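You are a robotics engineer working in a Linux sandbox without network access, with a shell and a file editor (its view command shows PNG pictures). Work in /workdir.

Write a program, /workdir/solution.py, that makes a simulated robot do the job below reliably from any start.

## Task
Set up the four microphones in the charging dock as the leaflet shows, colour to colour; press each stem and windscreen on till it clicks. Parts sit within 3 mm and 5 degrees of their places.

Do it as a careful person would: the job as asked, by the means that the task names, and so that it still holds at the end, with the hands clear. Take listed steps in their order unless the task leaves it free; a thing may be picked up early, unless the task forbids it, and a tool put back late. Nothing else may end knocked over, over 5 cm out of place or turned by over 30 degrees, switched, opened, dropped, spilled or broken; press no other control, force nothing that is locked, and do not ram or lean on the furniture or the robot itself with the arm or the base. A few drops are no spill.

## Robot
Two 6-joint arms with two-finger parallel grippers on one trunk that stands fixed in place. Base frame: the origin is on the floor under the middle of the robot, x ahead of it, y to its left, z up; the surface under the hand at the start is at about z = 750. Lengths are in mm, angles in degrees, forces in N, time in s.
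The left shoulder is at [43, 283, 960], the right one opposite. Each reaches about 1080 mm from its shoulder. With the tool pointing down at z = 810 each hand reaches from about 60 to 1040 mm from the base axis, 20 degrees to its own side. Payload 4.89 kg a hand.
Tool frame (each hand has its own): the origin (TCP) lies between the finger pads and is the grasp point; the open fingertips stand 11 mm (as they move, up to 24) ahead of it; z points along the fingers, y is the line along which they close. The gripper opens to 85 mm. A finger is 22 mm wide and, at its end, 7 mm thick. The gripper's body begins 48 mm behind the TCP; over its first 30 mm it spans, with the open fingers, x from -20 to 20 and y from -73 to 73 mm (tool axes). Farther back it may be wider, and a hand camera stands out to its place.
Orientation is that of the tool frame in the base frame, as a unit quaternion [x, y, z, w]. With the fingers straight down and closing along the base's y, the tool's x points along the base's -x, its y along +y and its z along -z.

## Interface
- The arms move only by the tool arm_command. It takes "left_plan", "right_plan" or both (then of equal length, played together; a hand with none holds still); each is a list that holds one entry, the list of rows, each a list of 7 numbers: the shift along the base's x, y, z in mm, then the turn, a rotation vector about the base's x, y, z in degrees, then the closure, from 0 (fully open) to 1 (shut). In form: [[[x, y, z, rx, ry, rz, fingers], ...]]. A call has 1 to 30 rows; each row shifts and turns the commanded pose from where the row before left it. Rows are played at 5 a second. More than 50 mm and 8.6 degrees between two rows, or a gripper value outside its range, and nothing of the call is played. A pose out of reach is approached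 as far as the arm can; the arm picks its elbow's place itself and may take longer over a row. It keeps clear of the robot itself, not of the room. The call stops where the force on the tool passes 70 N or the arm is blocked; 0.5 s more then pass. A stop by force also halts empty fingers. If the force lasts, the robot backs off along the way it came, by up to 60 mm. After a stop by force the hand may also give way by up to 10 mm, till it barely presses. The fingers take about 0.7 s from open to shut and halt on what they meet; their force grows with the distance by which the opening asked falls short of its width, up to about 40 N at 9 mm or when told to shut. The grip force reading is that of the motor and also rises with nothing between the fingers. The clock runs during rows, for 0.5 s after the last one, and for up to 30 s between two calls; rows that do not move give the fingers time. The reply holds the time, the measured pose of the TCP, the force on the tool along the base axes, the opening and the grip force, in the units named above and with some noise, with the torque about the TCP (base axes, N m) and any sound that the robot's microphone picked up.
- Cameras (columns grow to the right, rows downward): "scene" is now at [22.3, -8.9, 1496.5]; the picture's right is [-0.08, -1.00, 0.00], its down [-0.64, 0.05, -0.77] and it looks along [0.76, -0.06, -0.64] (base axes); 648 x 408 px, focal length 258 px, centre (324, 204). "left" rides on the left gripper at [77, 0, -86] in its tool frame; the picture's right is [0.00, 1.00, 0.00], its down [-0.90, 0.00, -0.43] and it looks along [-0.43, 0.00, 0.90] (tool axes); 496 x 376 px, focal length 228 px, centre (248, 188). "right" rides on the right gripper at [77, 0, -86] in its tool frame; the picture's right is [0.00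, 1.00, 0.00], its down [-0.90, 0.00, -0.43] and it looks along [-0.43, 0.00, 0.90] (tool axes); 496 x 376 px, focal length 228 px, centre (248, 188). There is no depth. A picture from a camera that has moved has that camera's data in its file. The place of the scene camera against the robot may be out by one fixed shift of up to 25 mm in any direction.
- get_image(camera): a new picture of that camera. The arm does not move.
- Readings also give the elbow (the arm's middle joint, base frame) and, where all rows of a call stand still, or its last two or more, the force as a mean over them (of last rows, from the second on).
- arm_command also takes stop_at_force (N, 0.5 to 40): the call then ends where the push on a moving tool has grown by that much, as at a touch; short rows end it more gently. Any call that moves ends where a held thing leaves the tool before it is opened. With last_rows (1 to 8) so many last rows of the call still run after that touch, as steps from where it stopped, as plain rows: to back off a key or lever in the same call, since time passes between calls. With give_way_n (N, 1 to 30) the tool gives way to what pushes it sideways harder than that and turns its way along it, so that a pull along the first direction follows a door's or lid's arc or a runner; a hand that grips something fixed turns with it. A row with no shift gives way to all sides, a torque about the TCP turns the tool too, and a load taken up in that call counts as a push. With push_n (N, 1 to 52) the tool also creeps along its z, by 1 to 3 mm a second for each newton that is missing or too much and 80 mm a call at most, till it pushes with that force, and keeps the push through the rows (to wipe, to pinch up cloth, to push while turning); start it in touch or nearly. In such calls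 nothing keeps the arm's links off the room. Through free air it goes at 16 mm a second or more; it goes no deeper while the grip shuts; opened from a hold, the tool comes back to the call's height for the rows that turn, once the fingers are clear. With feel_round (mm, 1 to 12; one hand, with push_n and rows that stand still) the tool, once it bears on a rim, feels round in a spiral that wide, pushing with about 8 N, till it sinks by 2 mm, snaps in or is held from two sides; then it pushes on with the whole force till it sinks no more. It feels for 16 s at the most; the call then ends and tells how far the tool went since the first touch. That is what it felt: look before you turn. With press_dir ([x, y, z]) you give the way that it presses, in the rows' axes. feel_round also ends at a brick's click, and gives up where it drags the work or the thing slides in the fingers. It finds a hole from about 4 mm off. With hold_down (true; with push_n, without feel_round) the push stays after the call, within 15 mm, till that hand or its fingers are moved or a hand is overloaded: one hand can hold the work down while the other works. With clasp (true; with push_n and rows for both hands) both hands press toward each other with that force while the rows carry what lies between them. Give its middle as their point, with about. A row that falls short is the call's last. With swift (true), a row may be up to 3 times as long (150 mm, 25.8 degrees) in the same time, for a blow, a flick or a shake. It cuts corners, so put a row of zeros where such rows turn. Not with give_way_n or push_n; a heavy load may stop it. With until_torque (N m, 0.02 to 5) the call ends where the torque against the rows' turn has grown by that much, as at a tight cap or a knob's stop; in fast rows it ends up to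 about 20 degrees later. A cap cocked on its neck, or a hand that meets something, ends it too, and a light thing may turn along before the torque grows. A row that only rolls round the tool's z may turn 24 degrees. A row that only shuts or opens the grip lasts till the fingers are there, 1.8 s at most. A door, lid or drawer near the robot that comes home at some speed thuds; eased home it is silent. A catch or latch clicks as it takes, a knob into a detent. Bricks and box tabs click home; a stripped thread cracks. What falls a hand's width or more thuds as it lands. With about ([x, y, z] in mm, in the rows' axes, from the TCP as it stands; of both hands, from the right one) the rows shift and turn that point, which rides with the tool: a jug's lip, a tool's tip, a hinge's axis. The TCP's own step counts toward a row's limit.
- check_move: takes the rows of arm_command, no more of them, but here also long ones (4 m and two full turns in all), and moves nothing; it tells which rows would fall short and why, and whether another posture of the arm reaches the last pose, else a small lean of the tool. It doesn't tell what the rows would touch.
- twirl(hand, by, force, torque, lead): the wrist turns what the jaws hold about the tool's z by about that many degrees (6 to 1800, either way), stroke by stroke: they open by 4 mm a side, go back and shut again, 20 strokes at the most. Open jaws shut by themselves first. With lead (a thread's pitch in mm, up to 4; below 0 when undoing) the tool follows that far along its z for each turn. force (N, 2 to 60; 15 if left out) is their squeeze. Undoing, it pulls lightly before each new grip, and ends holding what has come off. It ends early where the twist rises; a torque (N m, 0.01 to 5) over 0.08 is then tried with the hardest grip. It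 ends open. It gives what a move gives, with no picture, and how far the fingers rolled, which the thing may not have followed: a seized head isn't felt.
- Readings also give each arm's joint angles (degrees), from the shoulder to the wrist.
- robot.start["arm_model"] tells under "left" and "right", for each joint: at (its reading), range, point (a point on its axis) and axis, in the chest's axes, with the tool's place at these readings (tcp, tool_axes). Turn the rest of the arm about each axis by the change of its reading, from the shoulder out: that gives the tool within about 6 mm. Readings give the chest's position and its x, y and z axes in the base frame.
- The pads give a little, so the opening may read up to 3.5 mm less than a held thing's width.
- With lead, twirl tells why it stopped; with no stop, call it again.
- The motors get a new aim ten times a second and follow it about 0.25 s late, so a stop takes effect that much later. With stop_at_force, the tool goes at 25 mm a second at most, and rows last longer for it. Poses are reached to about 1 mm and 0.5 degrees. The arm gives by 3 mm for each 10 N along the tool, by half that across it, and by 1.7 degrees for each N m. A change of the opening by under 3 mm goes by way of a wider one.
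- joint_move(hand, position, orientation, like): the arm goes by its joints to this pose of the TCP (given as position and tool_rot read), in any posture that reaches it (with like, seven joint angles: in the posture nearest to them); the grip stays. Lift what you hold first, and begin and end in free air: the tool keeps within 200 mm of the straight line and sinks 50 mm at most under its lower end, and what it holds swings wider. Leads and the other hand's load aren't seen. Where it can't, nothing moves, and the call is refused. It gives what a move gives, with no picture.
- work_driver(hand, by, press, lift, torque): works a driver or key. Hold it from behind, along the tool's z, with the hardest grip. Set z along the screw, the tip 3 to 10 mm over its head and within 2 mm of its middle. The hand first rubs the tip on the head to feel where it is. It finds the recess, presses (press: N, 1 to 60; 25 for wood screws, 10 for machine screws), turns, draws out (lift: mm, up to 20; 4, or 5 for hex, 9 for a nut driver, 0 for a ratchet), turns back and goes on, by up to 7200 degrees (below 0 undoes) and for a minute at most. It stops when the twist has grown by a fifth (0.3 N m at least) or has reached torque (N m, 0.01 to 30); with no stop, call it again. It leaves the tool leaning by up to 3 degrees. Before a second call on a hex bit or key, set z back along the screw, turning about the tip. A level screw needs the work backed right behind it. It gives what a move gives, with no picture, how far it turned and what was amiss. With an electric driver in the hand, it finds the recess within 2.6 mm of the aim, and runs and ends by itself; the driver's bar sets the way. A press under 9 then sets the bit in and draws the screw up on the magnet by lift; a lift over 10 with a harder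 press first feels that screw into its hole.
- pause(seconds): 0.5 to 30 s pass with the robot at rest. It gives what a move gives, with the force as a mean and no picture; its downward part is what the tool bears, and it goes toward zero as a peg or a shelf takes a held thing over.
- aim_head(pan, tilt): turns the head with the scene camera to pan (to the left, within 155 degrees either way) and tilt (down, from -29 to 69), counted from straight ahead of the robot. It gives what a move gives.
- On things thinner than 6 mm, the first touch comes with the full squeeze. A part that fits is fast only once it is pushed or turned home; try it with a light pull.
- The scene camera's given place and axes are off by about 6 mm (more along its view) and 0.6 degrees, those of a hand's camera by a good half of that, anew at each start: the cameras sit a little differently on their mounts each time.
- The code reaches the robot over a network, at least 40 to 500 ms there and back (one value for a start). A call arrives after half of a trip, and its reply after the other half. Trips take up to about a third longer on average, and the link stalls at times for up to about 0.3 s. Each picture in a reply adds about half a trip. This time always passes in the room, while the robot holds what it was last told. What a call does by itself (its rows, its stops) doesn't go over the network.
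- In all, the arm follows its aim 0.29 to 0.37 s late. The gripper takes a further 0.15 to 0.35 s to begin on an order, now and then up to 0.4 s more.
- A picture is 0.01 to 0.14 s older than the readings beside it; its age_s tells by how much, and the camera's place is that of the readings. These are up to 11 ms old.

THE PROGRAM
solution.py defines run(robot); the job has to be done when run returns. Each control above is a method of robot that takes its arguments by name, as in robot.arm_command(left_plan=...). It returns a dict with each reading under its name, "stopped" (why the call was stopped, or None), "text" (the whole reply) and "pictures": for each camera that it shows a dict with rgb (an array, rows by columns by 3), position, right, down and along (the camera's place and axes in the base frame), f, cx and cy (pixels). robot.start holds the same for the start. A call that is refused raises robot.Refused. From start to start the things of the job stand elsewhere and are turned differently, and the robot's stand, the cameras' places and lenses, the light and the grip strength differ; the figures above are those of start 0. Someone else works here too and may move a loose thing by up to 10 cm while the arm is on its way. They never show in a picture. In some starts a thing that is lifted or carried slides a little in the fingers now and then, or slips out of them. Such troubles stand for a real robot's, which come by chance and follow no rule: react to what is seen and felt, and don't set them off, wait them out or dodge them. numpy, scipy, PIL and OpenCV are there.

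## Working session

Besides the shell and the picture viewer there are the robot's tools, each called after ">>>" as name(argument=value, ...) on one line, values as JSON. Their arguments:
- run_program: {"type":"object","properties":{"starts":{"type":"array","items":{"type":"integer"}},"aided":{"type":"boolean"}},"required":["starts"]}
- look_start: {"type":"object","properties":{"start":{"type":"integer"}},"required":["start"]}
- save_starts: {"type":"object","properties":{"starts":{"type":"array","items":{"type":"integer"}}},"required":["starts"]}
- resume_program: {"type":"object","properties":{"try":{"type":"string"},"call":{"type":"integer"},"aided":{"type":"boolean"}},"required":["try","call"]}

Start 0 reads:
time: 0.0
left_position: [614.7, 216.6, 1082.8]
left_tool_rot: [0.0, 1.0, 0.0, 0.0]
left_force: [-0.4, -0.4, -0.7]
left_ft_torque: [-0.01, 0.0, -0.01]
left_grip_width: 85.0
left_grasp_force: 0.1
left_joint angles: [7.0, 11.8, 0.0, 85.7, 97.5, 90.0, 7.0]
left_elbow: [145.8, 401.6, 1376.8]
right_position: [507.9, -236.9, 1014.1]
right_tool_rot: [0.0, 1.0, 0.0, 0.0]
right_force: [0.4, -0.2, 0.0]
right_ft_torque: [-0.02, 0.01, 0.0]
right_grip_width: 85.1
right_grasp_force: 0.0
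right_joint angles: [6.1, -0.7, 0.0, 109.9, 109.2, 90.0, 6.1]
right_elbow: [53.2, -413.4, 1385.5]
chest position: [-0.0, -0.1, 960.0]
chest axes: [[1.0, 0.0, 0.0], [0.0, 1.0, 0.0], [0.0, 0.0, 1.0]]
head pan, tilt: [-4.7, 40.0]
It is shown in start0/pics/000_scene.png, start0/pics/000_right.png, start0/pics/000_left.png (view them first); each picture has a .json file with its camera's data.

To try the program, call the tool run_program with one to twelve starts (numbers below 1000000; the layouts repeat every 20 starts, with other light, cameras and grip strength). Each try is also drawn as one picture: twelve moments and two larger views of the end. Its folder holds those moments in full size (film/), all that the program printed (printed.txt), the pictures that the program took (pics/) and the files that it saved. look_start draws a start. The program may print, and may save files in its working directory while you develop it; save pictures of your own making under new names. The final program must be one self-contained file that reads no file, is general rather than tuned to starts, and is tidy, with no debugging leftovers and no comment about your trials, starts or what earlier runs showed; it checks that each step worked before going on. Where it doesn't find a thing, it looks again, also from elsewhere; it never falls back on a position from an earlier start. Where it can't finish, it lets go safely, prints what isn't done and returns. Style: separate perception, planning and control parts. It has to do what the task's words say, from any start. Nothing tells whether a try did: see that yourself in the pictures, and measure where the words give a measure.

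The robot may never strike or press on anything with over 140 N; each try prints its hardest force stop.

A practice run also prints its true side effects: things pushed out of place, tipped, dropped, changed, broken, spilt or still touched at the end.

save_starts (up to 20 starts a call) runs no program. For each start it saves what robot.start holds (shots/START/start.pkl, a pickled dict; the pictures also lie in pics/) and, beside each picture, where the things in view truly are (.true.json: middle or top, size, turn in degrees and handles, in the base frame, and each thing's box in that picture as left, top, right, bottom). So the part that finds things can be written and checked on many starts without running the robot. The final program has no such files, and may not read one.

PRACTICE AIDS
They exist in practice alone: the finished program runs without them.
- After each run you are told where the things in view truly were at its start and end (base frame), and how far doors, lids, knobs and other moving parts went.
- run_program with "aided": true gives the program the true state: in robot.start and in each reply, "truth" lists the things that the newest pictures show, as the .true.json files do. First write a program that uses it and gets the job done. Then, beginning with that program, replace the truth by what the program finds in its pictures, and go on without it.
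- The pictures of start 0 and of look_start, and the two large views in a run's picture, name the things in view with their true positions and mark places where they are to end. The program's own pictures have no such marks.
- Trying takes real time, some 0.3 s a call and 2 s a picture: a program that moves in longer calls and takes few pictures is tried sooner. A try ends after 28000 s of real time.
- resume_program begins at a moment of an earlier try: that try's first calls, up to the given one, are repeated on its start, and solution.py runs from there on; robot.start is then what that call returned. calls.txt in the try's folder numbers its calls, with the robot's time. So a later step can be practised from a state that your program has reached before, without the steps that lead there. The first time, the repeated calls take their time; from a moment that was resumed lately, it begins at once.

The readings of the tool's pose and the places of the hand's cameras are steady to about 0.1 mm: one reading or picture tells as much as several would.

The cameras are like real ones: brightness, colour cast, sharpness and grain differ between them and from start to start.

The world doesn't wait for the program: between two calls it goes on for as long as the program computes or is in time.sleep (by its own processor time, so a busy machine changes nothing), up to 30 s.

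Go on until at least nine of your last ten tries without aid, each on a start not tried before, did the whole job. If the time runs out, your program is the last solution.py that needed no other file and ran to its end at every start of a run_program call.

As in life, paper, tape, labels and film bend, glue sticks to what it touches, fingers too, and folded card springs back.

```bash
cd /workdir; ls -laR . | head -50; cat start0/pics/*.json; nproc; free -g; python3 -V
```

```text
.:
total 16
drwxr-xr-x  4 agent agent 4096 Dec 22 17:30 .
drwxr-xr-x 22 root  root  4096 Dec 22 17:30 ..
drwxr-xr-x  2 agent agent 4096 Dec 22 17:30 pics
drwxr-xr-x  3 agent agent 4096 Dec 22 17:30 start0

./pics:
total 8
drwxr-xr-x 2 agent agent 4096 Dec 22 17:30 .
drwxr-xr-x 4 agent agent 4096 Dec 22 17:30 ..

./start0:
total 12
drwxr-xr-x 3 agent agent 4096 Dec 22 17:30 .
drwxr-xr-x 4 agent agent 4096 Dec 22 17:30 ..
drwxr-xr-x 2 agent agent 4096 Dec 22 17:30 pics

./start0/pics:
total 820
drwxr-xr-x 2 agent agent   4096 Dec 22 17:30 .
drwxr-xr-x 3 agent agent   4096 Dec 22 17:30 ..
-rw-r--r-- 1 agent agent    194 Jan  1  1970 000_left.json
-rw-r--r-- 1 agent agent 232222 Jan  1  1970 000_left.png
-rw-r--r-- 1 agent agent    196 Jan  1  1970 000_right.json
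-rw-r--r-- 1 agent agent 225470 Jan  1  1970 000_right.png
-rw-r--r-- 1 agent agent    195 Jan  1  1970 000_scene.json
-rw-r--r-- 1 agent agent 354645 Jan  1  1970 000_scene.png
{"position": [537.8, 217.0, 1170.1], "right": [0.0017, 1.0, -0.001], "down": [0.9027, -0.0011, 0.4303], "along": [0.4303, -0.0016, -0.9027], "f": 228.2, "cx": 248.0, "cy": 188.0, "age_s": 0.113}{"position": [431.2, -236.7, 1100.0], "right": [0.0016, 1.0, -0.0005], "down": [0.9026, -0.0012, 0.4306], "along": [0.4306, -0.0012, -0.9026], "f": 228.2, "cx": 248.0, "cy": 188.0, "age_s": 0.113}{"position": [22.3, -8.9, 1496.5], "right": [-0.0821, -0.9966, 0.0], "down": [-0.6402, 0.0527, -0.7664], "along": [0.7638, -0.0629, -0.6423], "f": 257.6, "cx": 324.0, "cy": 204.0, "age_s": 0.101}2
               total        used        free      shared  buff/cache   available
Mem:               3           0           3           0           0           3
Swap:              0           0           0
Python 3.13.15
```

View /workdir/start0/pics/000_scene.png

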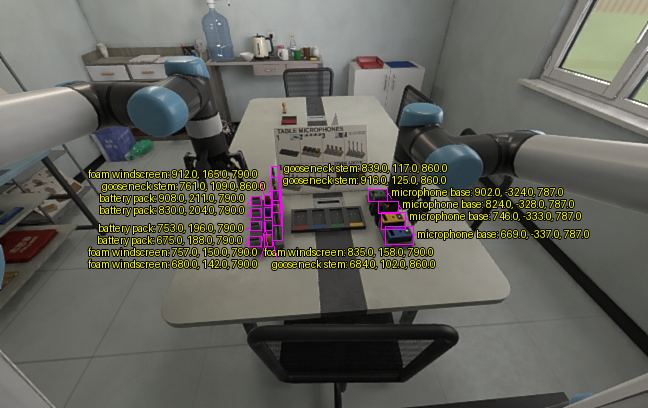

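View /workdir/start0/pics/000_right.png

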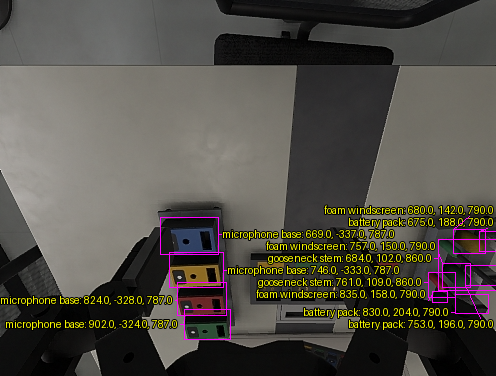

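View /workdir/start0/pics/000_left.png

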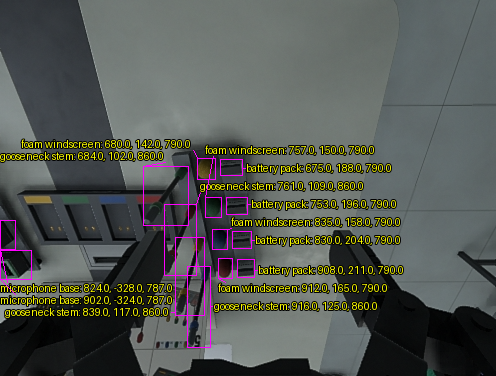

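>>> save_starts(starts=[0,1,2,3,4,5,6,7,8,9,10,11,12,13,14,15,16,17,18,19])

```text
shots/0: start.pkl, pics/000_scene.true.json, pics/000_right.true.json, pics/000_left.true.json
shots/1: start.pkl, pics/000_scene.true.json, pics/000_right.true.json, pics/000_left.true.json
shots/2: start.pkl, pics/000_scene.true.json, pics/000_right.true.json, pics/000_left.true.json
shots/3: start.pkl, pics/000_scene.true.json, pics/000_right.true.json, pics/000_left.true.json
shots/4: start.pkl, pics/000_scene.true.json, pics/000_right.true.json, pics/000_left.true.json
shots/5: start.pkl, pics/000_scene.true.json, pics/000_right.true.json, pics/000_left.true.json
shots/6: start.pkl, pics/000_scene.true.json, pics/000_right.true.json, pics/000_left.true.json
shots/7: start.pkl, pics/000_scene.true.json, pics/000_right.true.json, pics/000_left.true.json
shots/8: start.pkl, pics/000_scene.true.json, pics/000_right.true.json, pics/000_left.true.json
shots/9: start.pkl, pics/000_scene.true.json, pics/000_right.true.json, pics/000_left.true.json
shots/10: start.pkl, pics/000_scene.true.json, pics/000_right.true.json, pics/000_left.true.json
shots/11: start.pkl, pics/000_scene.true.json, pics/000_right.true.json, pics/000_left.true.json
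shots/12: start.pkl, pics/000_scene.true.json, pics/000_right.true.json, pics/000_left.true.json
shots/13: start.pkl, pics/000_scene.true.json, pics/000_right.true.json, pics/000_left.true.json
shots/14: start.pkl, pics/000_scene.true.json, pics/000_right.true.json, pics/000_left.true.json
shots/15: start.pkl, pics/000_scene.true.json, pics/000_right.true.json, pics/000_left.true.json
shots/16: start.pkl, pics/000_scene.true.json, pics/000_right.true.json, pics/000_left.true.json
shots/17: start.pkl, pics/000_scene.true.json, pics/000_right.true.json, pics/000_left.true.json
shots/18: start.pkl, pics/000_scene.true.json, pics/000_right.true.json, pics/000_left.true.json
shots/19: start.pkl, pics/000_scene.true.json, pics/000_right.true.json, pics/000_left.true.json
```

>>> look_start(start=1)

```text
time: 0.0
left_position: [548.9, 113.5, 1122.5]
left_tool_rot: [0.0, 1.0, 0.0, 0.0]
left_force: [0.8, -0.3, 0.4]
left_ft_torque: [-0.01, 0.02, -0.01]
left_grip_width: 85.4
left_grasp_force: 0.1
left_joint angles: [18.6, 9.4, 0.0, 82.7, 92.2, 90.0, 18.7]
left_elbow: [123.6, 390.2, 1377.2]
right_position: [595.1, -356.1, 1104.3]
right_tool_rot: [0.0, 1.0, 0.0, 0.0]
right_force: [0.5, 0.0, 0.5]
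right_ft_torque: [0.02, -0.03, 0.02]
right_grip_width: 85.1
right_grasp_force: 0.1
right_joint angles: [-7.6, 4.3, 0.0, 91.2, 95.5, 90.0, -7.6]
right_elbow: [89.3, -417.9, 1384.4]
chest position: [0.2, 0.0, 960.1]
chest axes: [[1.0, 0.0, 0.0], [0.0, 1.0, 0.0], [0.0, 0.0, 1.0]]
head pan, tilt: [-10.6, 40.7]
pictures: runs/002_start1/pics/000_scene.png, runs/002_start1/pics/000_right.png, runs/002_start1/pics/000_left.png
```

```bash
cd /workdir; cat shots/0/pics/000_scene.true.json; echo; python3 -c "
import pickle
d=pickle.load(open('shots/0/start.pkl','rb'))
for k,v in d.items():
    if k=='pictures':
        for c,p in v.items(): print(c,{a:(b.shape if hasattr(b,'shape') else b) for a,b in p.items()})
    else: print(k,v)
"; ls shots/0/pics; pip list 2>/dev/null
```

```text
{"time_s": 0.0, "things": [{"name": "microphone base", "centre": [824.0, -328.0, 787.0], "size": [50.0, 88.0, 34.0], "yaw": 3.0, "tilt": 0, "foot_top_z": [770.0, 804.0], "box": [378, 201, 398, 213]}, {"name": "battery pack", "centre": [675.0, 188.0, 790.0], "size": [36.0, 14.0, 40.0], "yaw": -84.0, "tilt": 0, "foot_top_z": [770.0, 810.0], "box": [249, 236, 261, 246]}, {"name": "microphone base", "centre": [669.0, -337.0, 787.0], "size": [50.0, 88.0, 34.0], "yaw": 3.0, "tilt": 0, "foot_top_z": [770.0, 804.0], "box": [385, 226, 413, 244]}, {"name": "battery pack", "centre": [753.0, 196.0, 790.0], "size": [36.0, 14.0, 40.0], "yaw": -84.0, "tilt": 0, "foot_top_z": [770.0, 810.0], "box": [250, 221, 261, 230]}, {"name": "microphone base", "centre": [902.0, -324.0, 787.0], "size": [50.0, 88.0, 34.0], "yaw": 3.0, "tilt": 0, "foot_top_z": [770.0, 804.0], "box": [368, 189, 387, 201]}, {"name": "battery pack", "centre": [830.0, 204.0, 790.0], "size": [36.0, 14.0, 40.0], "yaw": -84.0, "tilt": 0, "foot_top_z":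 [770.0, 810.0], "box": [251, 208, 261, 217]}, {"name": "microphone base", "centre": [746.0, -333.0, 787.0], "size": [50.0, 88.0, 34.0], "yaw": 3.0, "tilt": 0, "foot_top_z": [770.0, 804.0], "box": [381, 212, 405, 229]}, {"name": "battery pack", "centre": [908.0, 211.0, 790.0], "size": [36.0, 14.0, 40.0], "yaw": -84.0, "tilt": 0, "foot_top_z": [770.0, 810.0], "box": [251, 196, 261, 205]}, {"name": "gooseneck stem", "centre": [761.0, 109.0, 860.0], "size": [16.0, 16.0, 177.0], "yaw": -84.0, "tilt": 0, "foot_top_z": [772.0, 949.0], "box": [272, 190, 281, 225]}, {"name": "foam windscreen", "centre": [912.0, 165.0, 790.0], "size": [28.0, 28.0, 40.0], "yaw": -84.0, "tilt": 0, "foot_top_z": [770.0, 810.0], "box": [264, 195, 271, 205]}, {"name": "gooseneck stem", "centre": [916.0, 125.0, 860.0], "size": [16.0, 16.0, 177.0], "yaw": -84.0, "tilt": 0, "foot_top_z": [772.0, 949.0], "box": [271, 166, 279, 200]}, {"name": "foam windscreen", "centre": [835.0, 158.0, 790.0], "size": [28.0, 28.0, 40.0], "yaw": -84.0, "tilt": 0, "foot_top_z": [770.0, 810.0], "box": [264, 207, 271, 217]}, {"name": "gooseneck stem", "centre": [684.0, 102.0, 860.0], "size": [16.0, 16.0, 177.0], "yaw": -84.0, "tilt": 0, "foot_top_z": [772.0, 949.0], "box": [272, 204, 282, 240]}, {"name": "foam windscreen", "centre": [757.0, 150.0, 790.0], "size": [28.0, 28.0, 40.0], "yaw": -84.0, "tilt": 0, "foot_top_z": [770.0, 810.0], "box": [264, 220, 272, 230]}, {"name": "gooseneck stem", "centre": [839.0, 117.0, 860.0], "size": [16.0, 16.0, 177.0], "yaw": -84.0, "tilt": 0, "foot_top_z": [772.0, 949.0], "box": [271, 177, 280, 212]}, {"name": "foam windscreen", "centre": [680.0, 142.0, 790.0], "size": [28.0, 28.0, 40.0], "yaw": -84.0, "tilt": 0, "foot_top_z": [770.0, 810.0], "box": [264, 234, 272, 246]}]}
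stopped None
text time: 0.0
left_position: [614.7, 216.6, 1082.8]
left_tool_rot: [0.0, 1.0, 0.0, 0.0]
left_force: [-0.4, -0.4, -0.7]
left_ft_torque: [-0.01, 0.0, -0.01]
left_grip_width: 85.0
left_grasp_force: 0.1
left_joint angles: [7.0, 11.8, 0.0, 85.7, 97.5, 90.0, 7.0]
left_elbow: [145.8, 401.6, 1376.8]
right_position: [507.9, -236.9, 1014.1]
right_tool_rot: [0.0, 1.0, 0.0, 0.0]
right_force: [0.4, -0.2, 0.0]
right_ft_torque: [-0.02, 0.01, 0.0]
right_grip_width: 85.1
right_grasp_force: 0.0
right_joint angles: [6.1, -0.7, 0.0, 109.9, 109.2, 90.0, 6.1]
right_elbow: [53.2, -413.4, 1385.5]
chest position: [-0.0, -0.1, 960.0]
chest axes: [[1.0, 0.0, 0.0], [0.0, 1.0, 0.0], [0.0, 0.0, 1.0]]
head pan, tilt: [-4.7, 40.0]
time 0.0
left_position [614.7, 216.6, 1082.8]
left_tool_rot [0.0, 1.0, 0.0, 0.0]
left_force [-0.4, -0.4, -0.7]
left_ft_torque [-0.01, 0.0, -0.01]
left_grip_width 85.0
left_grasp_force 0.1
left_joint angles [7.0, 11.8, 0.0, 85.7, 97.5, 90.0, 7.0]
left_elbow [145.8, 401.6, 1376.8]
right_position [507.9, -236.9, 1014.1]
right_tool_rot [0.0, 1.0, 0.0, 0.0]
right_force [0.4, -0.2, 0.0]
right_ft_torque [-0.02, 0.01, 0.0]
right_grip_width 85.1
right_grasp_force 0.0
right_joint angles [6.1, -0.7, 0.0, 109.9, 109.2, 90.0, 6.1]
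right_elbow [53.2, -413.4, 1385.5]
chest position [-0.0, -0.1, 960.0]
chest axes [[1.0, 0.0, 0.0], [0.0, 1.0, 0.0], [0.0, 0.0, 1.0]]
head pan, tilt [-4.7, 40.0]
scene {'position': (3,), 'right': (3,), 'down': (3,), 'along': (3,), 'f': 257.6, 'cx': 324.0, 'cy': 204.0, 'age_s': 0.101, 'rgb': (408, 648, 3)}
right {'position': (3,), 'right': (3,), 'down': (3,), 'along': (3,), 'f': 228.2, 'cx': 248.0, 'cy': 188.0, 'age_s': 0.113, 'rgb': (376, 496, 3)}
left {'position': (3,), 'right': (3,), 'down': (3,), 'along': (3,), 'f': 228.2, 'cx': 248.0, 'cy': 188.0, 'age_s': 0.113, 'rgb': (376, 496, 3)}
arm_model {'left': {'at': [7.01, 11.79, 0.0, 85.7, 97.48, 90.0, 7.01], 'range': [[-170.0, 170.0], [-95.0, 112.0], [0.0, 0.0], [2.0, 164.0], [-66.0, 273.0], [-170.0, 170.0], [-175.0, 175.0]], 'point': [[60.0, 420.0, 0.0], [43.2, 283.0, 0.0], [43.2, 283.0, 0.0], [145.3, 402.5, 416.0], [531.1, 355.0, 365.0], [515.6, 229.0, 365.0], [614.8, 216.8, 265.0]], 'axis': [[0.0, 0.0, -1.0], [0.122, 0.9925, 0.0], [0.0, 0.0, 0.0], [0.122, 0.9925, 0.0], [-0.122, -0.9925, 0.0], [0.9925, -0.122, -0.0001], [0.0001, 0.0001, 1.0]], 'slides': [False, False, False, False, False, False, False], 'tcp': [614.8, 216.8, 122.9], 'tool_axes': [[-1.0, 0.0, 0.0001], [0.0, 1.0, -0.0001], [-0.0001, -0.0001, -1.0]]}, 'right': {'at': [6.12, -0.73, 0.0, 109.91, 109.19, 89.99, 6.13], 'range': [[-170.0, 170.0], [-95.0, 112.0], [0.0, 0.0], [2.0, 164.0], [-66.0, 273.0], [-170.0, 170.0], [-175.0, 175.0]], 'point': [[60.0, -420.0, 0.0], [45.3, -282.8, 0.0], [45.3, -282.8, 0.0], [53.9, -413.6, 425.0], [422.0, -374.1, 296.2], [408.5, -247.9, 296.2], [507.9, -237.2, 196.2]], 'axis': [[0.0, 0.0, 1.0], [-0.1067, 0.9943, 0.0], [0.0, 0.0, 0.0], [-0.1067, 0.9943, 0.0], [0.1067, -0.9943, 0.0], [-0.9943, -0.1067, -0.0001], [0.0001, 0.0002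, -1.0]], 'slides': [False, False, False, False, False, False, False], 'tcp': [507.9, -237.1, 54.1], 'tool_axes': [[-1.0, 0.0001, -0.0001], [0.0001, 1.0, 0.0002], [0.0001, 0.0002, -1.0]]}}
000_left.json
000_left.png
000_left.true.json
000_right.json
000_right.png
000_right.true.json
000_scene.json
000_scene.png
000_scene.true.json
```

```bash
cd /workdir; python3 -c "
from PIL import Image
W=Image.new('RGB',(4*480,5*300))
for i in range(20):
    im=Image.open(f'shots/{i}/pics/000_scene.png').crop((184,110,464,285)).resize((480,300),Image.LANCZOS)
    W.paste(im,((i%4)*480,(i//4)*300))
W.save('pics/all.png')
Image.open('shots/0/pics/000_scene.png').crop((230,110,430,260)).resize((1400,1050),Image.LANCZOS).save('pics/z.png')
"
```

```text
(no output)
```

View /workdir/pics/all.png

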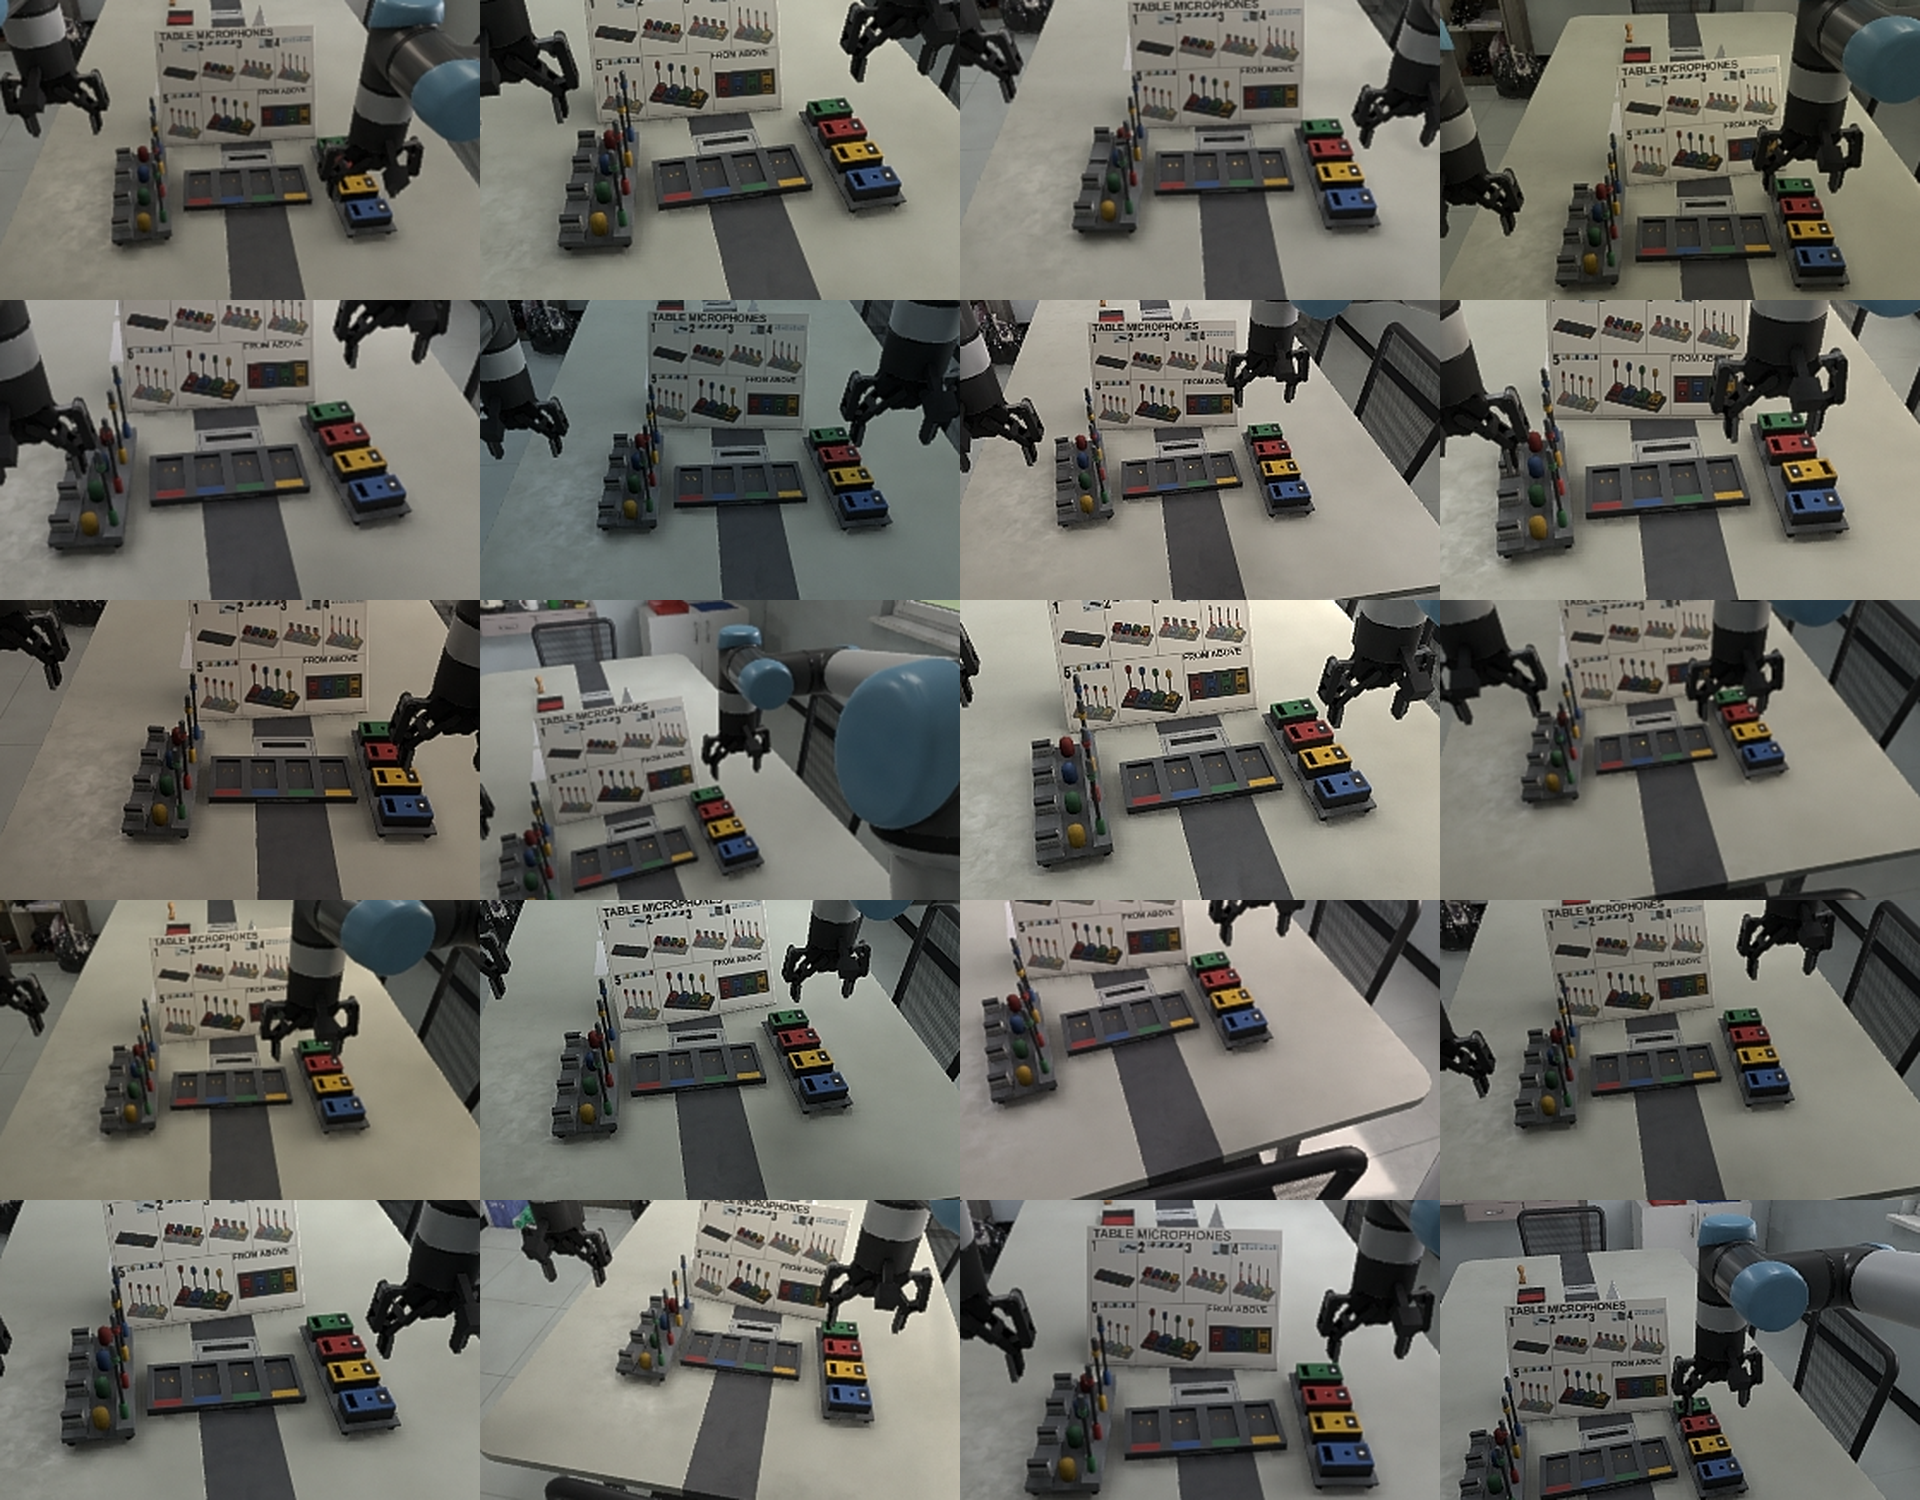

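View /workdir/pics/z.png

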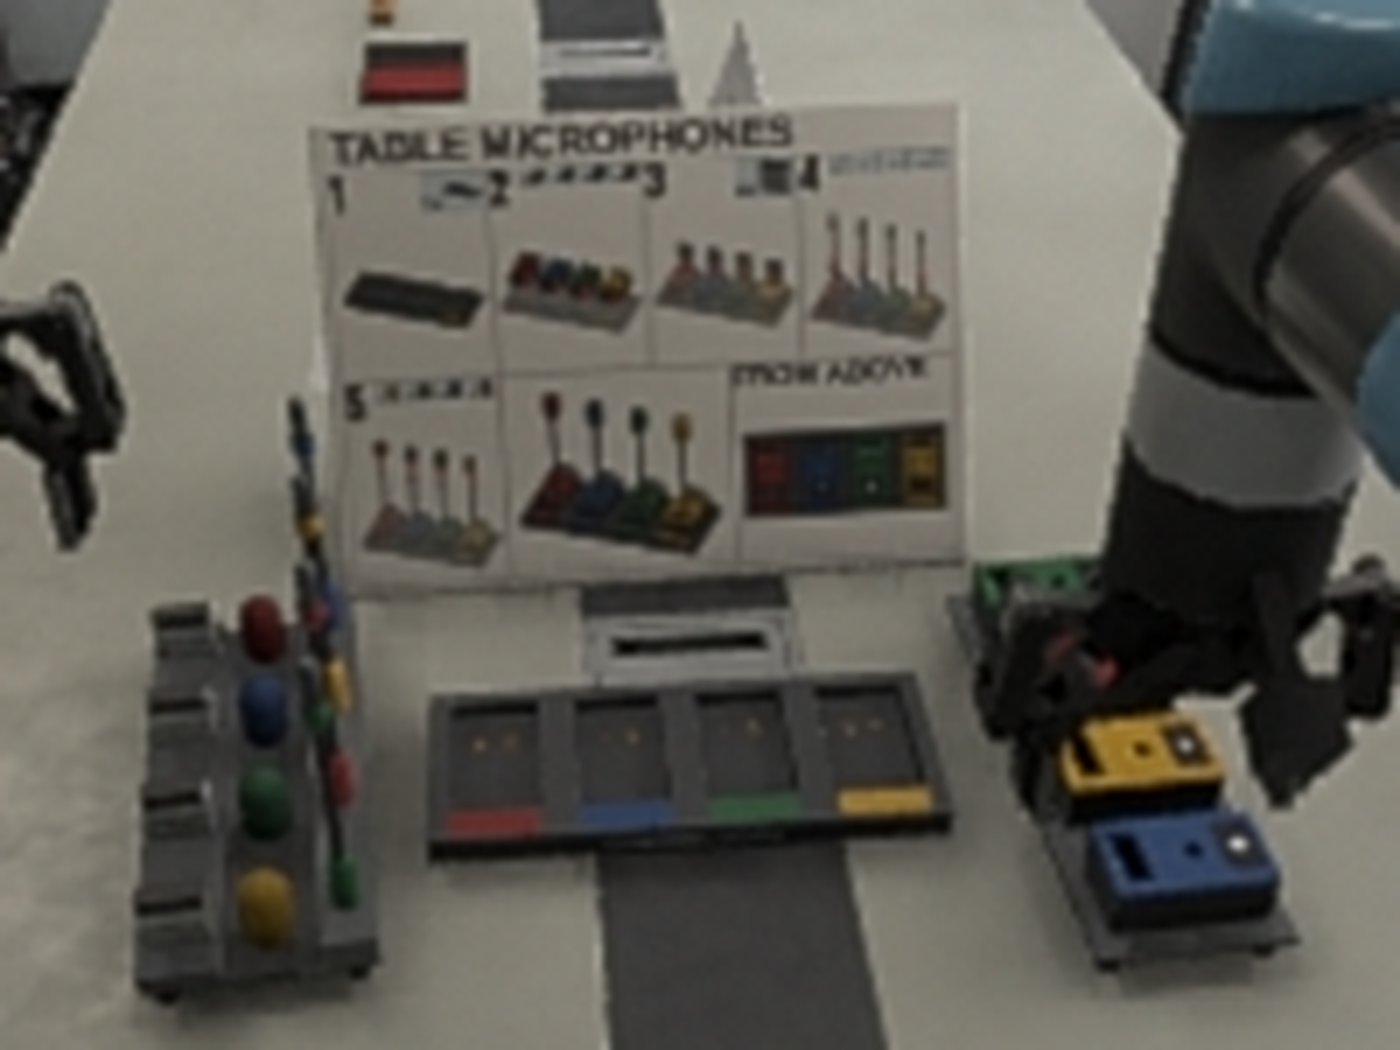

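```bash
cd /workdir; python3 -c "
import json,pickle,glob
for i in range(20):
    th={}
    for f in glob.glob(f'shots/{i}/pics/*.true.json'):
        for t in json.load(open(f))['things']:
            th[(t['name'],tuple(t['centre']))]=t
    d=pickle.load(open(f'shots/{i}/start.pkl','rb'))
    print(i,d['left_position'],d['right_position'],d['head pan, tilt'],d['pictures']['scene']['f'],d['pictures']['left']['f'],d['pictures']['right']['f'], d['chest position'])
    for n in sorted(set(k[0] for k in th)):
        print('   ',n,[(k[1],th[k]['yaw']) for k in sorted(th) if k[0]==n][::3], len([k for k in th if k[0]==n]))
"
```

```text
0 [614.7, 216.6, 1082.8] [507.9, -236.9, 1014.1] [-4.7, 40.0] 257.6 228.2 228.2 [-0.0, -0.1, 960.0]
    battery pack [((675.0, 188.0, 790.0), -84.0), ((908.0, 211.0, 790.0), -84.0)] 4
    foam windscreen [((680.0, 142.0, 790.0), -84.0), ((912.0, 165.0, 790.0), -84.0)] 4
    gooseneck stem [((684.0, 102.0, 860.0), -84.0), ((916.0, 125.0, 860.0), -84.0)] 4
    microphone base [((669.0, -337.0, 787.0), 3.0), ((902.0, -324.0, 787.0), 3.0)] 4
1 [548.9, 113.5, 1122.5] [595.1, -356.1, 1104.3] [-10.6, 40.7] 319.8 228.2 228.2 [0.2, 0.0, 960.1]
    battery pack [((696.0, 114.0, 790.0), -97.0), ((929.0, 85.0, 790.0), -97.0)] 4
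    foam windscreen [((691.0, 68.0, 790.0), -97.0), ((923.0, 40.0, 790.0), -97.0)] 4
    gooseneck stem [((686.0, 27.0, 860.0), -97.0), ((918.0, -1.0, 860.0), -97.0)] 4
    microphone base [((702.0, -434.0, 787.0), 1.0), ((936.0, -431.0, 787.0), 1.0)] 4
2 [591.1, 283.0, 1113.9] [581.3, -325.8, 1017.7] [-2.7, 41.5] 282.8 228.2 228.2 [-0.1, 0.1, 960.0]
    battery pack [((670.0, 195.0, 790.0), -93.0), ((903.0, 183.0, 790.0), -93.0)] 4
    foam windscreen [((667.0, 149.0, 790.0), -93.0), ((901.0, 137.0, 790.0), -93.0)] 4
    gooseneck stem [((665.0, 108.0, 860.0), -93.0), ((899.0, 96.0, 860.0), -93.0)] 4
    microphone base [((663.0, -325.0, 787.0), 0.0), ((897.0, -324.0, 787.0), 0.0)] 4
3 [547.7, 266.8, 1033.5] [568.6, -201.4, 1076.3] [-1.9, 34.5] 279.8 228.2 228.2 [-0.0, -0.1, 960.0]
    battery pack [((703.0, 195.0, 790.0), -89.0), ((937.0, 197.0, 790.0), -89.0)] 4
    foam windscreen [((704.0, 149.0, 790.0), -89.0), ((938.0, 151.0, 790.0), -89.0)] 4
    gooseneck stem [((704.0, 108.0, 860.0), -89.0), ((938.0, 110.0, 860.0), -89.0)] 4
    microphone base [((690.0, -305.0, 787.0), -1.0), ((924.0, -310.0, 787.0), -1.0)] 4
4 [536.6, 162.2, 1039.8] [659.9, -292.7, 1086.3] [-6.7, 40.8] 322.1 228.2 228.2 [-0.1, 0.0, 960.2]
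    battery pack [((682.0, 207.0, 790.0), -94.0), ((915.0, 192.0, 790.0), -94.0)] 4
    foam windscreen [((679.0, 161.0, 790.0), -94.0), ((912.0, 146.0, 790.0), -94.0)] 4
    gooseneck stem [((676.0, 120.0, 860.0), -94.0), ((910.0, 105.0, 860.0), -94.0)] 4
    microphone base [((688.0, -339.0, 787.0), 6.0), ((920.0, -312.0, 787.0), 6.0)] 4
5 [626.4, 281.9, 1016.3] [498.9, -255.0, 1116.6] [-3.1, 40.4] 269.2 228.2 228.2 [-0.1, 0.1, 960.1]
    battery pack [((706.0, 197.0, 790.0), -91.0), ((940.0, 194.0, 790.0), -91.0)] 4
    foam windscreen [((706.0, 151.0, 790.0), -91.0), ((940.0, 148.0, 790.0), -91.0)] 4
    gooseneck stem [((705.0, 110.0, 860.0), -91.0), ((939.0, 107.0, 860.0), -91.0)] 4
    microphone base [((690.0, -338.0, 787.0), 4.0), ((923.0, -321.0, 787.0), 4.0)] 4
6 [520.6, 207.3, 1083.8] [650.7, -230.8, 1068.4] [-8.7, 40.7] 242.2 228.2 228.2 [-0.0, -0.1, 960.0]
    battery pack [((698.0, 186.0, 790.0), -83.0), ((930.0, 213.0, 790.0), -83.0)] 4
    foam windscreen [((703.0, 140.0, 790.0), -83.0), ((936.0, 167.0, 790.0), -83.0)] 4
    gooseneck stem [((708.0, 99.0, 860.0), -83.0), ((940.0, 126.0, 860.0), -83.0)] 4
    microphone base [((665.0, -324.0, 787.0), -2.0), ((899.0, -331.0, 787.0), -2.0)] 4
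7 [536.9, 160.9, 1064.1] [529.3, -184.7, 1089.8] [-6.8, 41.1] 329.5 228.2 228.2 [-0.0, 0.1, 960.1]
    battery pack [((692.0, 184.0, 790.0), -85.0), ((925.0, 206.0, 790.0), -85.0)] 4
    foam windscreen [((696.0, 138.0, 790.0), -85.0), ((929.0, 160.0, 790.0), -85.0)] 4
    gooseneck stem [((700.0, 98.0, 860.0), -85.0), ((933.0, 119.0, 860.0), -85.0)] 4
    microphone base [((687.0, -330.0, 787.0), -1.0), ((921.0, -334.0, 787.0), -1.0)] 4
8 [609.3, 294.7, 1120.4] [502.7, -247.9, 1072.7] [-0.1, 41.4] 296.8 228.2 228.2 [0.1, 0.1, 960.1]
    battery pack [((676.0, 194.0, 790.0), -93.0), ((910.0, 182.0, 790.0), -93.0)] 4
    foam windscreen [((674.0, 149.0, 790.0), -93.0), ((908.0, 136.0, 790.0), -93.0)] 4
    gooseneck stem [((672.0, 108.0, 860.0), -93.0), ((905.0, 95.0, 860.0), -93.0)] 4
    microphone base [((685.0, -308.0, 787.0), 0.0), ((919.0, -309.0, 787.0), 0.0)] 4
9 [674.2, 217.0, 1021.8] [707.8, -315.0, 1021.5] [-20.2, 31.5] 242.7 228.2 228.2 [0.1, 0.2, 959.9]
    battery pack [((693.0, 191.0, 790.0), -88.0), ((927.0, 200.0, 790.0), -88.0)] 4
    foam windscreen [((695.0, 145.0, 790.0), -88.0), ((929.0, 154.0, 790.0), -88.0)] 4
    gooseneck stem [((696.0, 104.0, 860.0), -88.0), ((930.0, 113.0, 860.0), -88.0)] 4
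    microphone base [((704.0, -324.0, 787.0), 0.0), ((938.0, -322.0, 787.0), 0.0)] 4
10 [613.3, 190.9, 1094.2] [540.2, -371.7, 1036.1] [-13.1, 42.6] 316.3 228.2 228.2 [-0.0, 0.0, 960.1]
    battery pack [((626.0, 98.0, 790.0), -88.0), ((860.0, 104.0, 790.0), -88.0)] 4
    foam windscreen [((628.0, 52.0, 790.0), -88.0), ((862.0, 58.0, 790.0), -88.0)] 4
    gooseneck stem [((629.0, 11.0, 860.0), -88.0), ((863.0, 17.0, 860.0), -88.0)] 4
    microphone base [((633.0, -423.0, 787.0), 2.0), ((867.0, -415.0, 787.0), 2.0)] 4
11 [538.5, 155.6, 1106.3] [528.8, -185.8, 1067.0] [-10.5, 44.0] 243.5 228.2 228.2 [-0.0, 0.1, 960.0]
    battery pack [((704.0, 203.0, 790.0), -94.0), ((937.0, 185.0, 790.0), -94.0)] 4
    foam windscreen [((700.0, 157.0, 790.0), -94.0), ((934.0, 139.0, 790.0), -94.0)] 4
    gooseneck stem [((697.0, 116.0, 860.0), -94.0), ((930.0, 98.0, 860.0), -94.0)] 4
    microphone base [((694.0, -330.0, 787.0), 3.0), ((928.0, -317.0, 787.0), 3.0)] 4
12 [611.6, 330.2, 1091.0] [540.2, -149.4, 1070.7] [-3.9, 39.0] 241.4 228.2 228.2 [-0.1, 0.0, 960.0]
    battery pack [((699.0, 243.0, 790.0), -87.0), ((933.0, 256.0, 790.0), -87.0)] 4
    foam windscreen [((702.0, 198.0, 790.0), -87.0), ((935.0, 210.0, 790.0), -87.0)] 4
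    gooseneck stem [((704.0, 157.0, 860.0), -87.0), ((938.0, 169.0, 860.0), -87.0)] 4
    microphone base [((677.0, -287.0, 787.0), 4.0), ((910.0, -272.0, 787.0), 4.0)] 4
13 [666.4, 272.0, 1085.2] [690.7, -303.4, 1016.0] [-8.5, 41.4] 273.1 228.2 228.2 [-0.1, -0.0, 960.0]
    battery pack [((671.0, 192.0, 790.0), -91.0), ((905.0, 189.0, 790.0), -91.0)] 4
    foam windscreen [((671.0, 146.0, 790.0), -91.0), ((905.0, 143.0, 790.0), -91.0)] 4
    gooseneck stem [((670.0, 105.0, 860.0), -91.0), ((904.0, 102.0, 860.0), -91.0)] 4
    microphone base [((673.0, -338.0, 787.0), 3.0), ((907.0, -324.0, 787.0), 3.0)] 4
14 [583.7, 189.4, 1112.6] [587.1, -322.3, 1079.6] [-18.7, 47.0] 269.2 228.2 228.2 [0.1, 0.0, 959.9]
    battery pack [((677.0, 144.0, 790.0), -88.0), ((910.0, 152.0, 790.0), -88.0)] 4
    foam windscreen [((678.0, 98.0, 790.0), -88.0), ((912.0, 106.0, 790.0), -88.0)] 4
    gooseneck stem [((679.0, 57.0, 860.0), -88.0), ((913.0, 65.0, 860.0), -88.0)] 4
    microphone base [((684.0, -368.0, 787.0), -1.0), ((918.0, -370.0, 787.0), -1.0)] 4
15 [509.3, 234.7, 1027.9] [626.3, -282.4, 1107.6] [-9.6, 41.6] 266.9 228.2 228.2 [-0.0, 0.1, 960.0]
    battery pack [((695.0, 195.0, 790.0), -92.0), ((929.0, 187.0, 790.0), -92.0)] 4
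    foam windscreen [((693.0, 149.0, 790.0), -92.0), ((927.0, 142.0, 790.0), -92.0)] 4
    gooseneck stem [((692.0, 108.0, 860.0), -92.0), ((926.0, 101.0, 860.0), -92.0)] 4
    microphone base [((685.0, -319.0, 787.0), -2.0), ((919.0, -328.0, 787.0), -2.0)] 4
16 [575.8, 270.0, 1023.3] [527.5, -306.4, 1053.9] [-6.9, 40.6] 317.3 228.2 228.2 [0.1, 0.1, 960.0]
    battery pack [((707.0, 185.0, 790.0), -88.0), ((941.0, 193.0, 790.0), -88.0)] 4
    foam windscreen [((709.0, 140.0, 790.0), -88.0), ((943.0, 147.0, 790.0), -88.0)] 4
    gooseneck stem [((710.0, 99.0, 860.0), -88.0), ((944.0, 106.0, 860.0), -88.0)] 4
    microphone base [((686.0, -328.0, 787.0), 2.0), ((920.0, -320.0, 787.0), 2.0)] 4
17 [601.5, 395.7, 1076.4] [550.9, -101.7, 1086.7] [10.9, 42.8] 243.7 228.2 228.2 [0.1, 0.1, 960.0]
    battery pack [((702.0, 383.0, 790.0), -90.0), ((936.0, 382.0, 790.0), -90.0)] 4
    foam windscreen [((701.0, 337.0, 790.0), -90.0), ((935.0, 336.0, 790.0), -90.0)] 4
    gooseneck stem [((701.0, 296.0, 860.0), -90.0), ((935.0, 295.0, 860.0), -90.0)] 4
    microphone base [((669.0, -141.0, 787.0), 4.0), ((903.0, -122.0, 787.0), 4.0)] 4
18 [524.9, 196.9, 1123.5] [625.4, -290.3, 1049.4] [-5.2, 36.2] 325.0 228.2 228.2 [0.0, 0.0, 959.9]
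    battery pack [((696.0, 201.0, 790.0), -94.0), ((929.0, 185.0, 790.0), -94.0)] 4
    foam windscreen [((693.0, 155.0, 790.0), -94.0), ((926.0, 139.0, 790.0), -94.0)] 4
    gooseneck stem [((690.0, 114.0, 860.0), -94.0), ((923.0, 98.0, 860.0), -94.0)] 4
    microphone base [((672.0, -314.0, 787.0), -5.0), ((906.0, -334.0, 787.0), -5.0)] 4
19 [631.6, 293.0, 1073.0] [595.3, -257.6, 1055.3] [-14.4, 31.1] 264.5 228.2 228.2 [0.0, -0.1, 960.0]
    battery pack [((700.0, 197.0, 790.0), -90.0), ((934.0, 196.0, 790.0), -90.0)] 4
    foam windscreen [((700.0, 151.0, 790.0), -90.0), ((934.0, 150.0, 790.0), -90.0)] 4
    gooseneck stem [((700.0, 110.0, 860.0), -90.0), ((934.0, 109.0, 860.0), -90.0)] 4
    microphone base [((694.0, -314.0, 787.0), -1.0), ((928.0, -320.0, 787.0), -1.0)] 4
```

View /workdir/runs/002_start1/pics/000_scene.png

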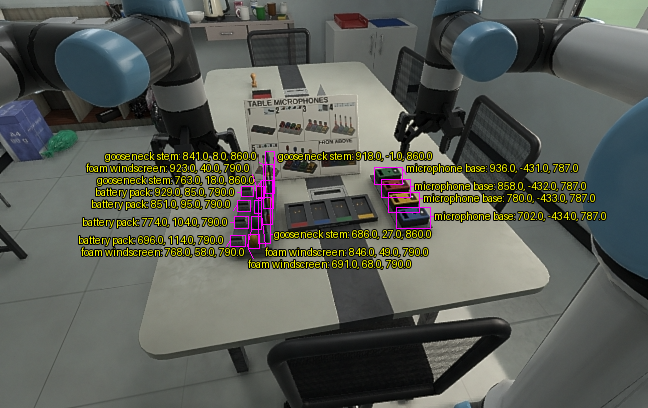

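```bash
mkdir -p /workdir/dev; cd /workdir; cat > dev/base.py <<'EOF'
import numpy as np, pickle
from scipy.spatial.transform import Rotation as Rot

def down(yaw=0.0, pitch=0.0):
    """fingers down; yaw about z; pitch>0 lifts the fingers toward the way the camera looks"""
    return Rot.from_euler('z', yaw, degrees=True) * Rot.from_euler('y', -pitch, degrees=True) * Rot.from_quat([0,1,0,0])

class Bot:
    def __init__(s, robot):
        s.r = robot; s.last = robot.start
        s.p = {h: np.array(robot.start[h+'_position'], float) for h in ('left','right')}
        s.R = {h: Rot.from_quat(robot.start[h+'_tool_rot']) for h in ('left','right')}
        s.g = {h: 0.0 for h in ('left','right')}
        s.n = 0
    def move(s, h, p=None, R=None, g=None, step=40, turn=8, hold=0, **kw):
        p = s.p[h] if p is None else np.array(p, float)
        R = s.R[h] if R is None else R
        if g is not None: s.g[h] = g
        d = p - s.p[h]; rv = (R * s.R[h].inv()).as_rotvec(degrees=True)
        n = max(1, int(np.ceil(max(np.linalg.norm(d)/step, np.linalg.norm(rv)/turn))))
        rows = [[*map(float, d/n), *map(float, rv/n), s.g[h]]]*n + [[0,0,0,0,0,0,s.g[h]]]*hold
        for i in range(0, len(rows), 30):
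            o = s.r.arm_command(**{h+'_plan': [rows[i:i+30]]}, **kw)
            if o['stopped']: print('STOP', o['stopped']); break
        s.last = o
        if o['stopped']:
            s.p[h] = np.array(o[h+'_position']); s.R[h] = Rot.from_quat(o[h+'_tool_rot'])
        else:
            s.p[h] = p; s.R[h] = R
        print(h, 'to', np.round(p,1), 'at', o[h+'_position'], 'F', o[h+'_force'], 'w', o[h+'_grip_width'], 't', o['time'], list(o['pictures']))
        return o
    def pic(s, cam, name):
        o = s.r.get_image(camera=cam)
        pickle.dump(o, open(f'{name}.pkl','wb'))
        return o
EOF
cat dev/base.py > solution.py; cat >> solution.py <<'EOF'

def run(robot):
    b = Bot(robot)
    print(robot.start.get('truth'))
    o=b.move('right', [720,-80,1000], down(0,50)); print(o['text']); b.pic('right','leaf1')
    b.move('right', [850,-10,980], down(0,50)); b.pic('right','leaf2')
    b.move('right', [850,-180,980], down(0,50)); b.pic('right','leaf3')
    b.move('right', [860,-180,900], down(0,50)); b.pic('right','leaf4')
    b.move('right', [860,-20,900], down(0,50)); b.pic('right','leaf5')
    b.move('right', [760,-90,900], down(0,0)); b.pic('right','dock1')
    b.move('right', [760,-90,830], down(0,0)); b.pic('right','dock2')
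    b.move('right', [760,-90,900], down(0,0))
    b.move('right', [730,-330,900], down(0,0)); b.pic('right','base1')
    b.move('right', [670,-335,840], down(0,0)); b.pic('right','base2')
    b.move('right', [670,-335,1000], down(0,0))
    b.move('left', [720,170,1000], down(0,0)); b.pic('left','tray1')
    b.move('left', [560,150,1000], down(0,30)); 
    b.move('left', [590,150,860], down(0,30)); b.pic('left','tray2')
    b.move('left', [560,300,900], down(0,0)); 
    b.move('left', [750,260,860], down(-90,20)); o=b.pic('left','tray3'); print(o['text']); print(o.get('truth'))
EOF
```

```text
(no output)
```

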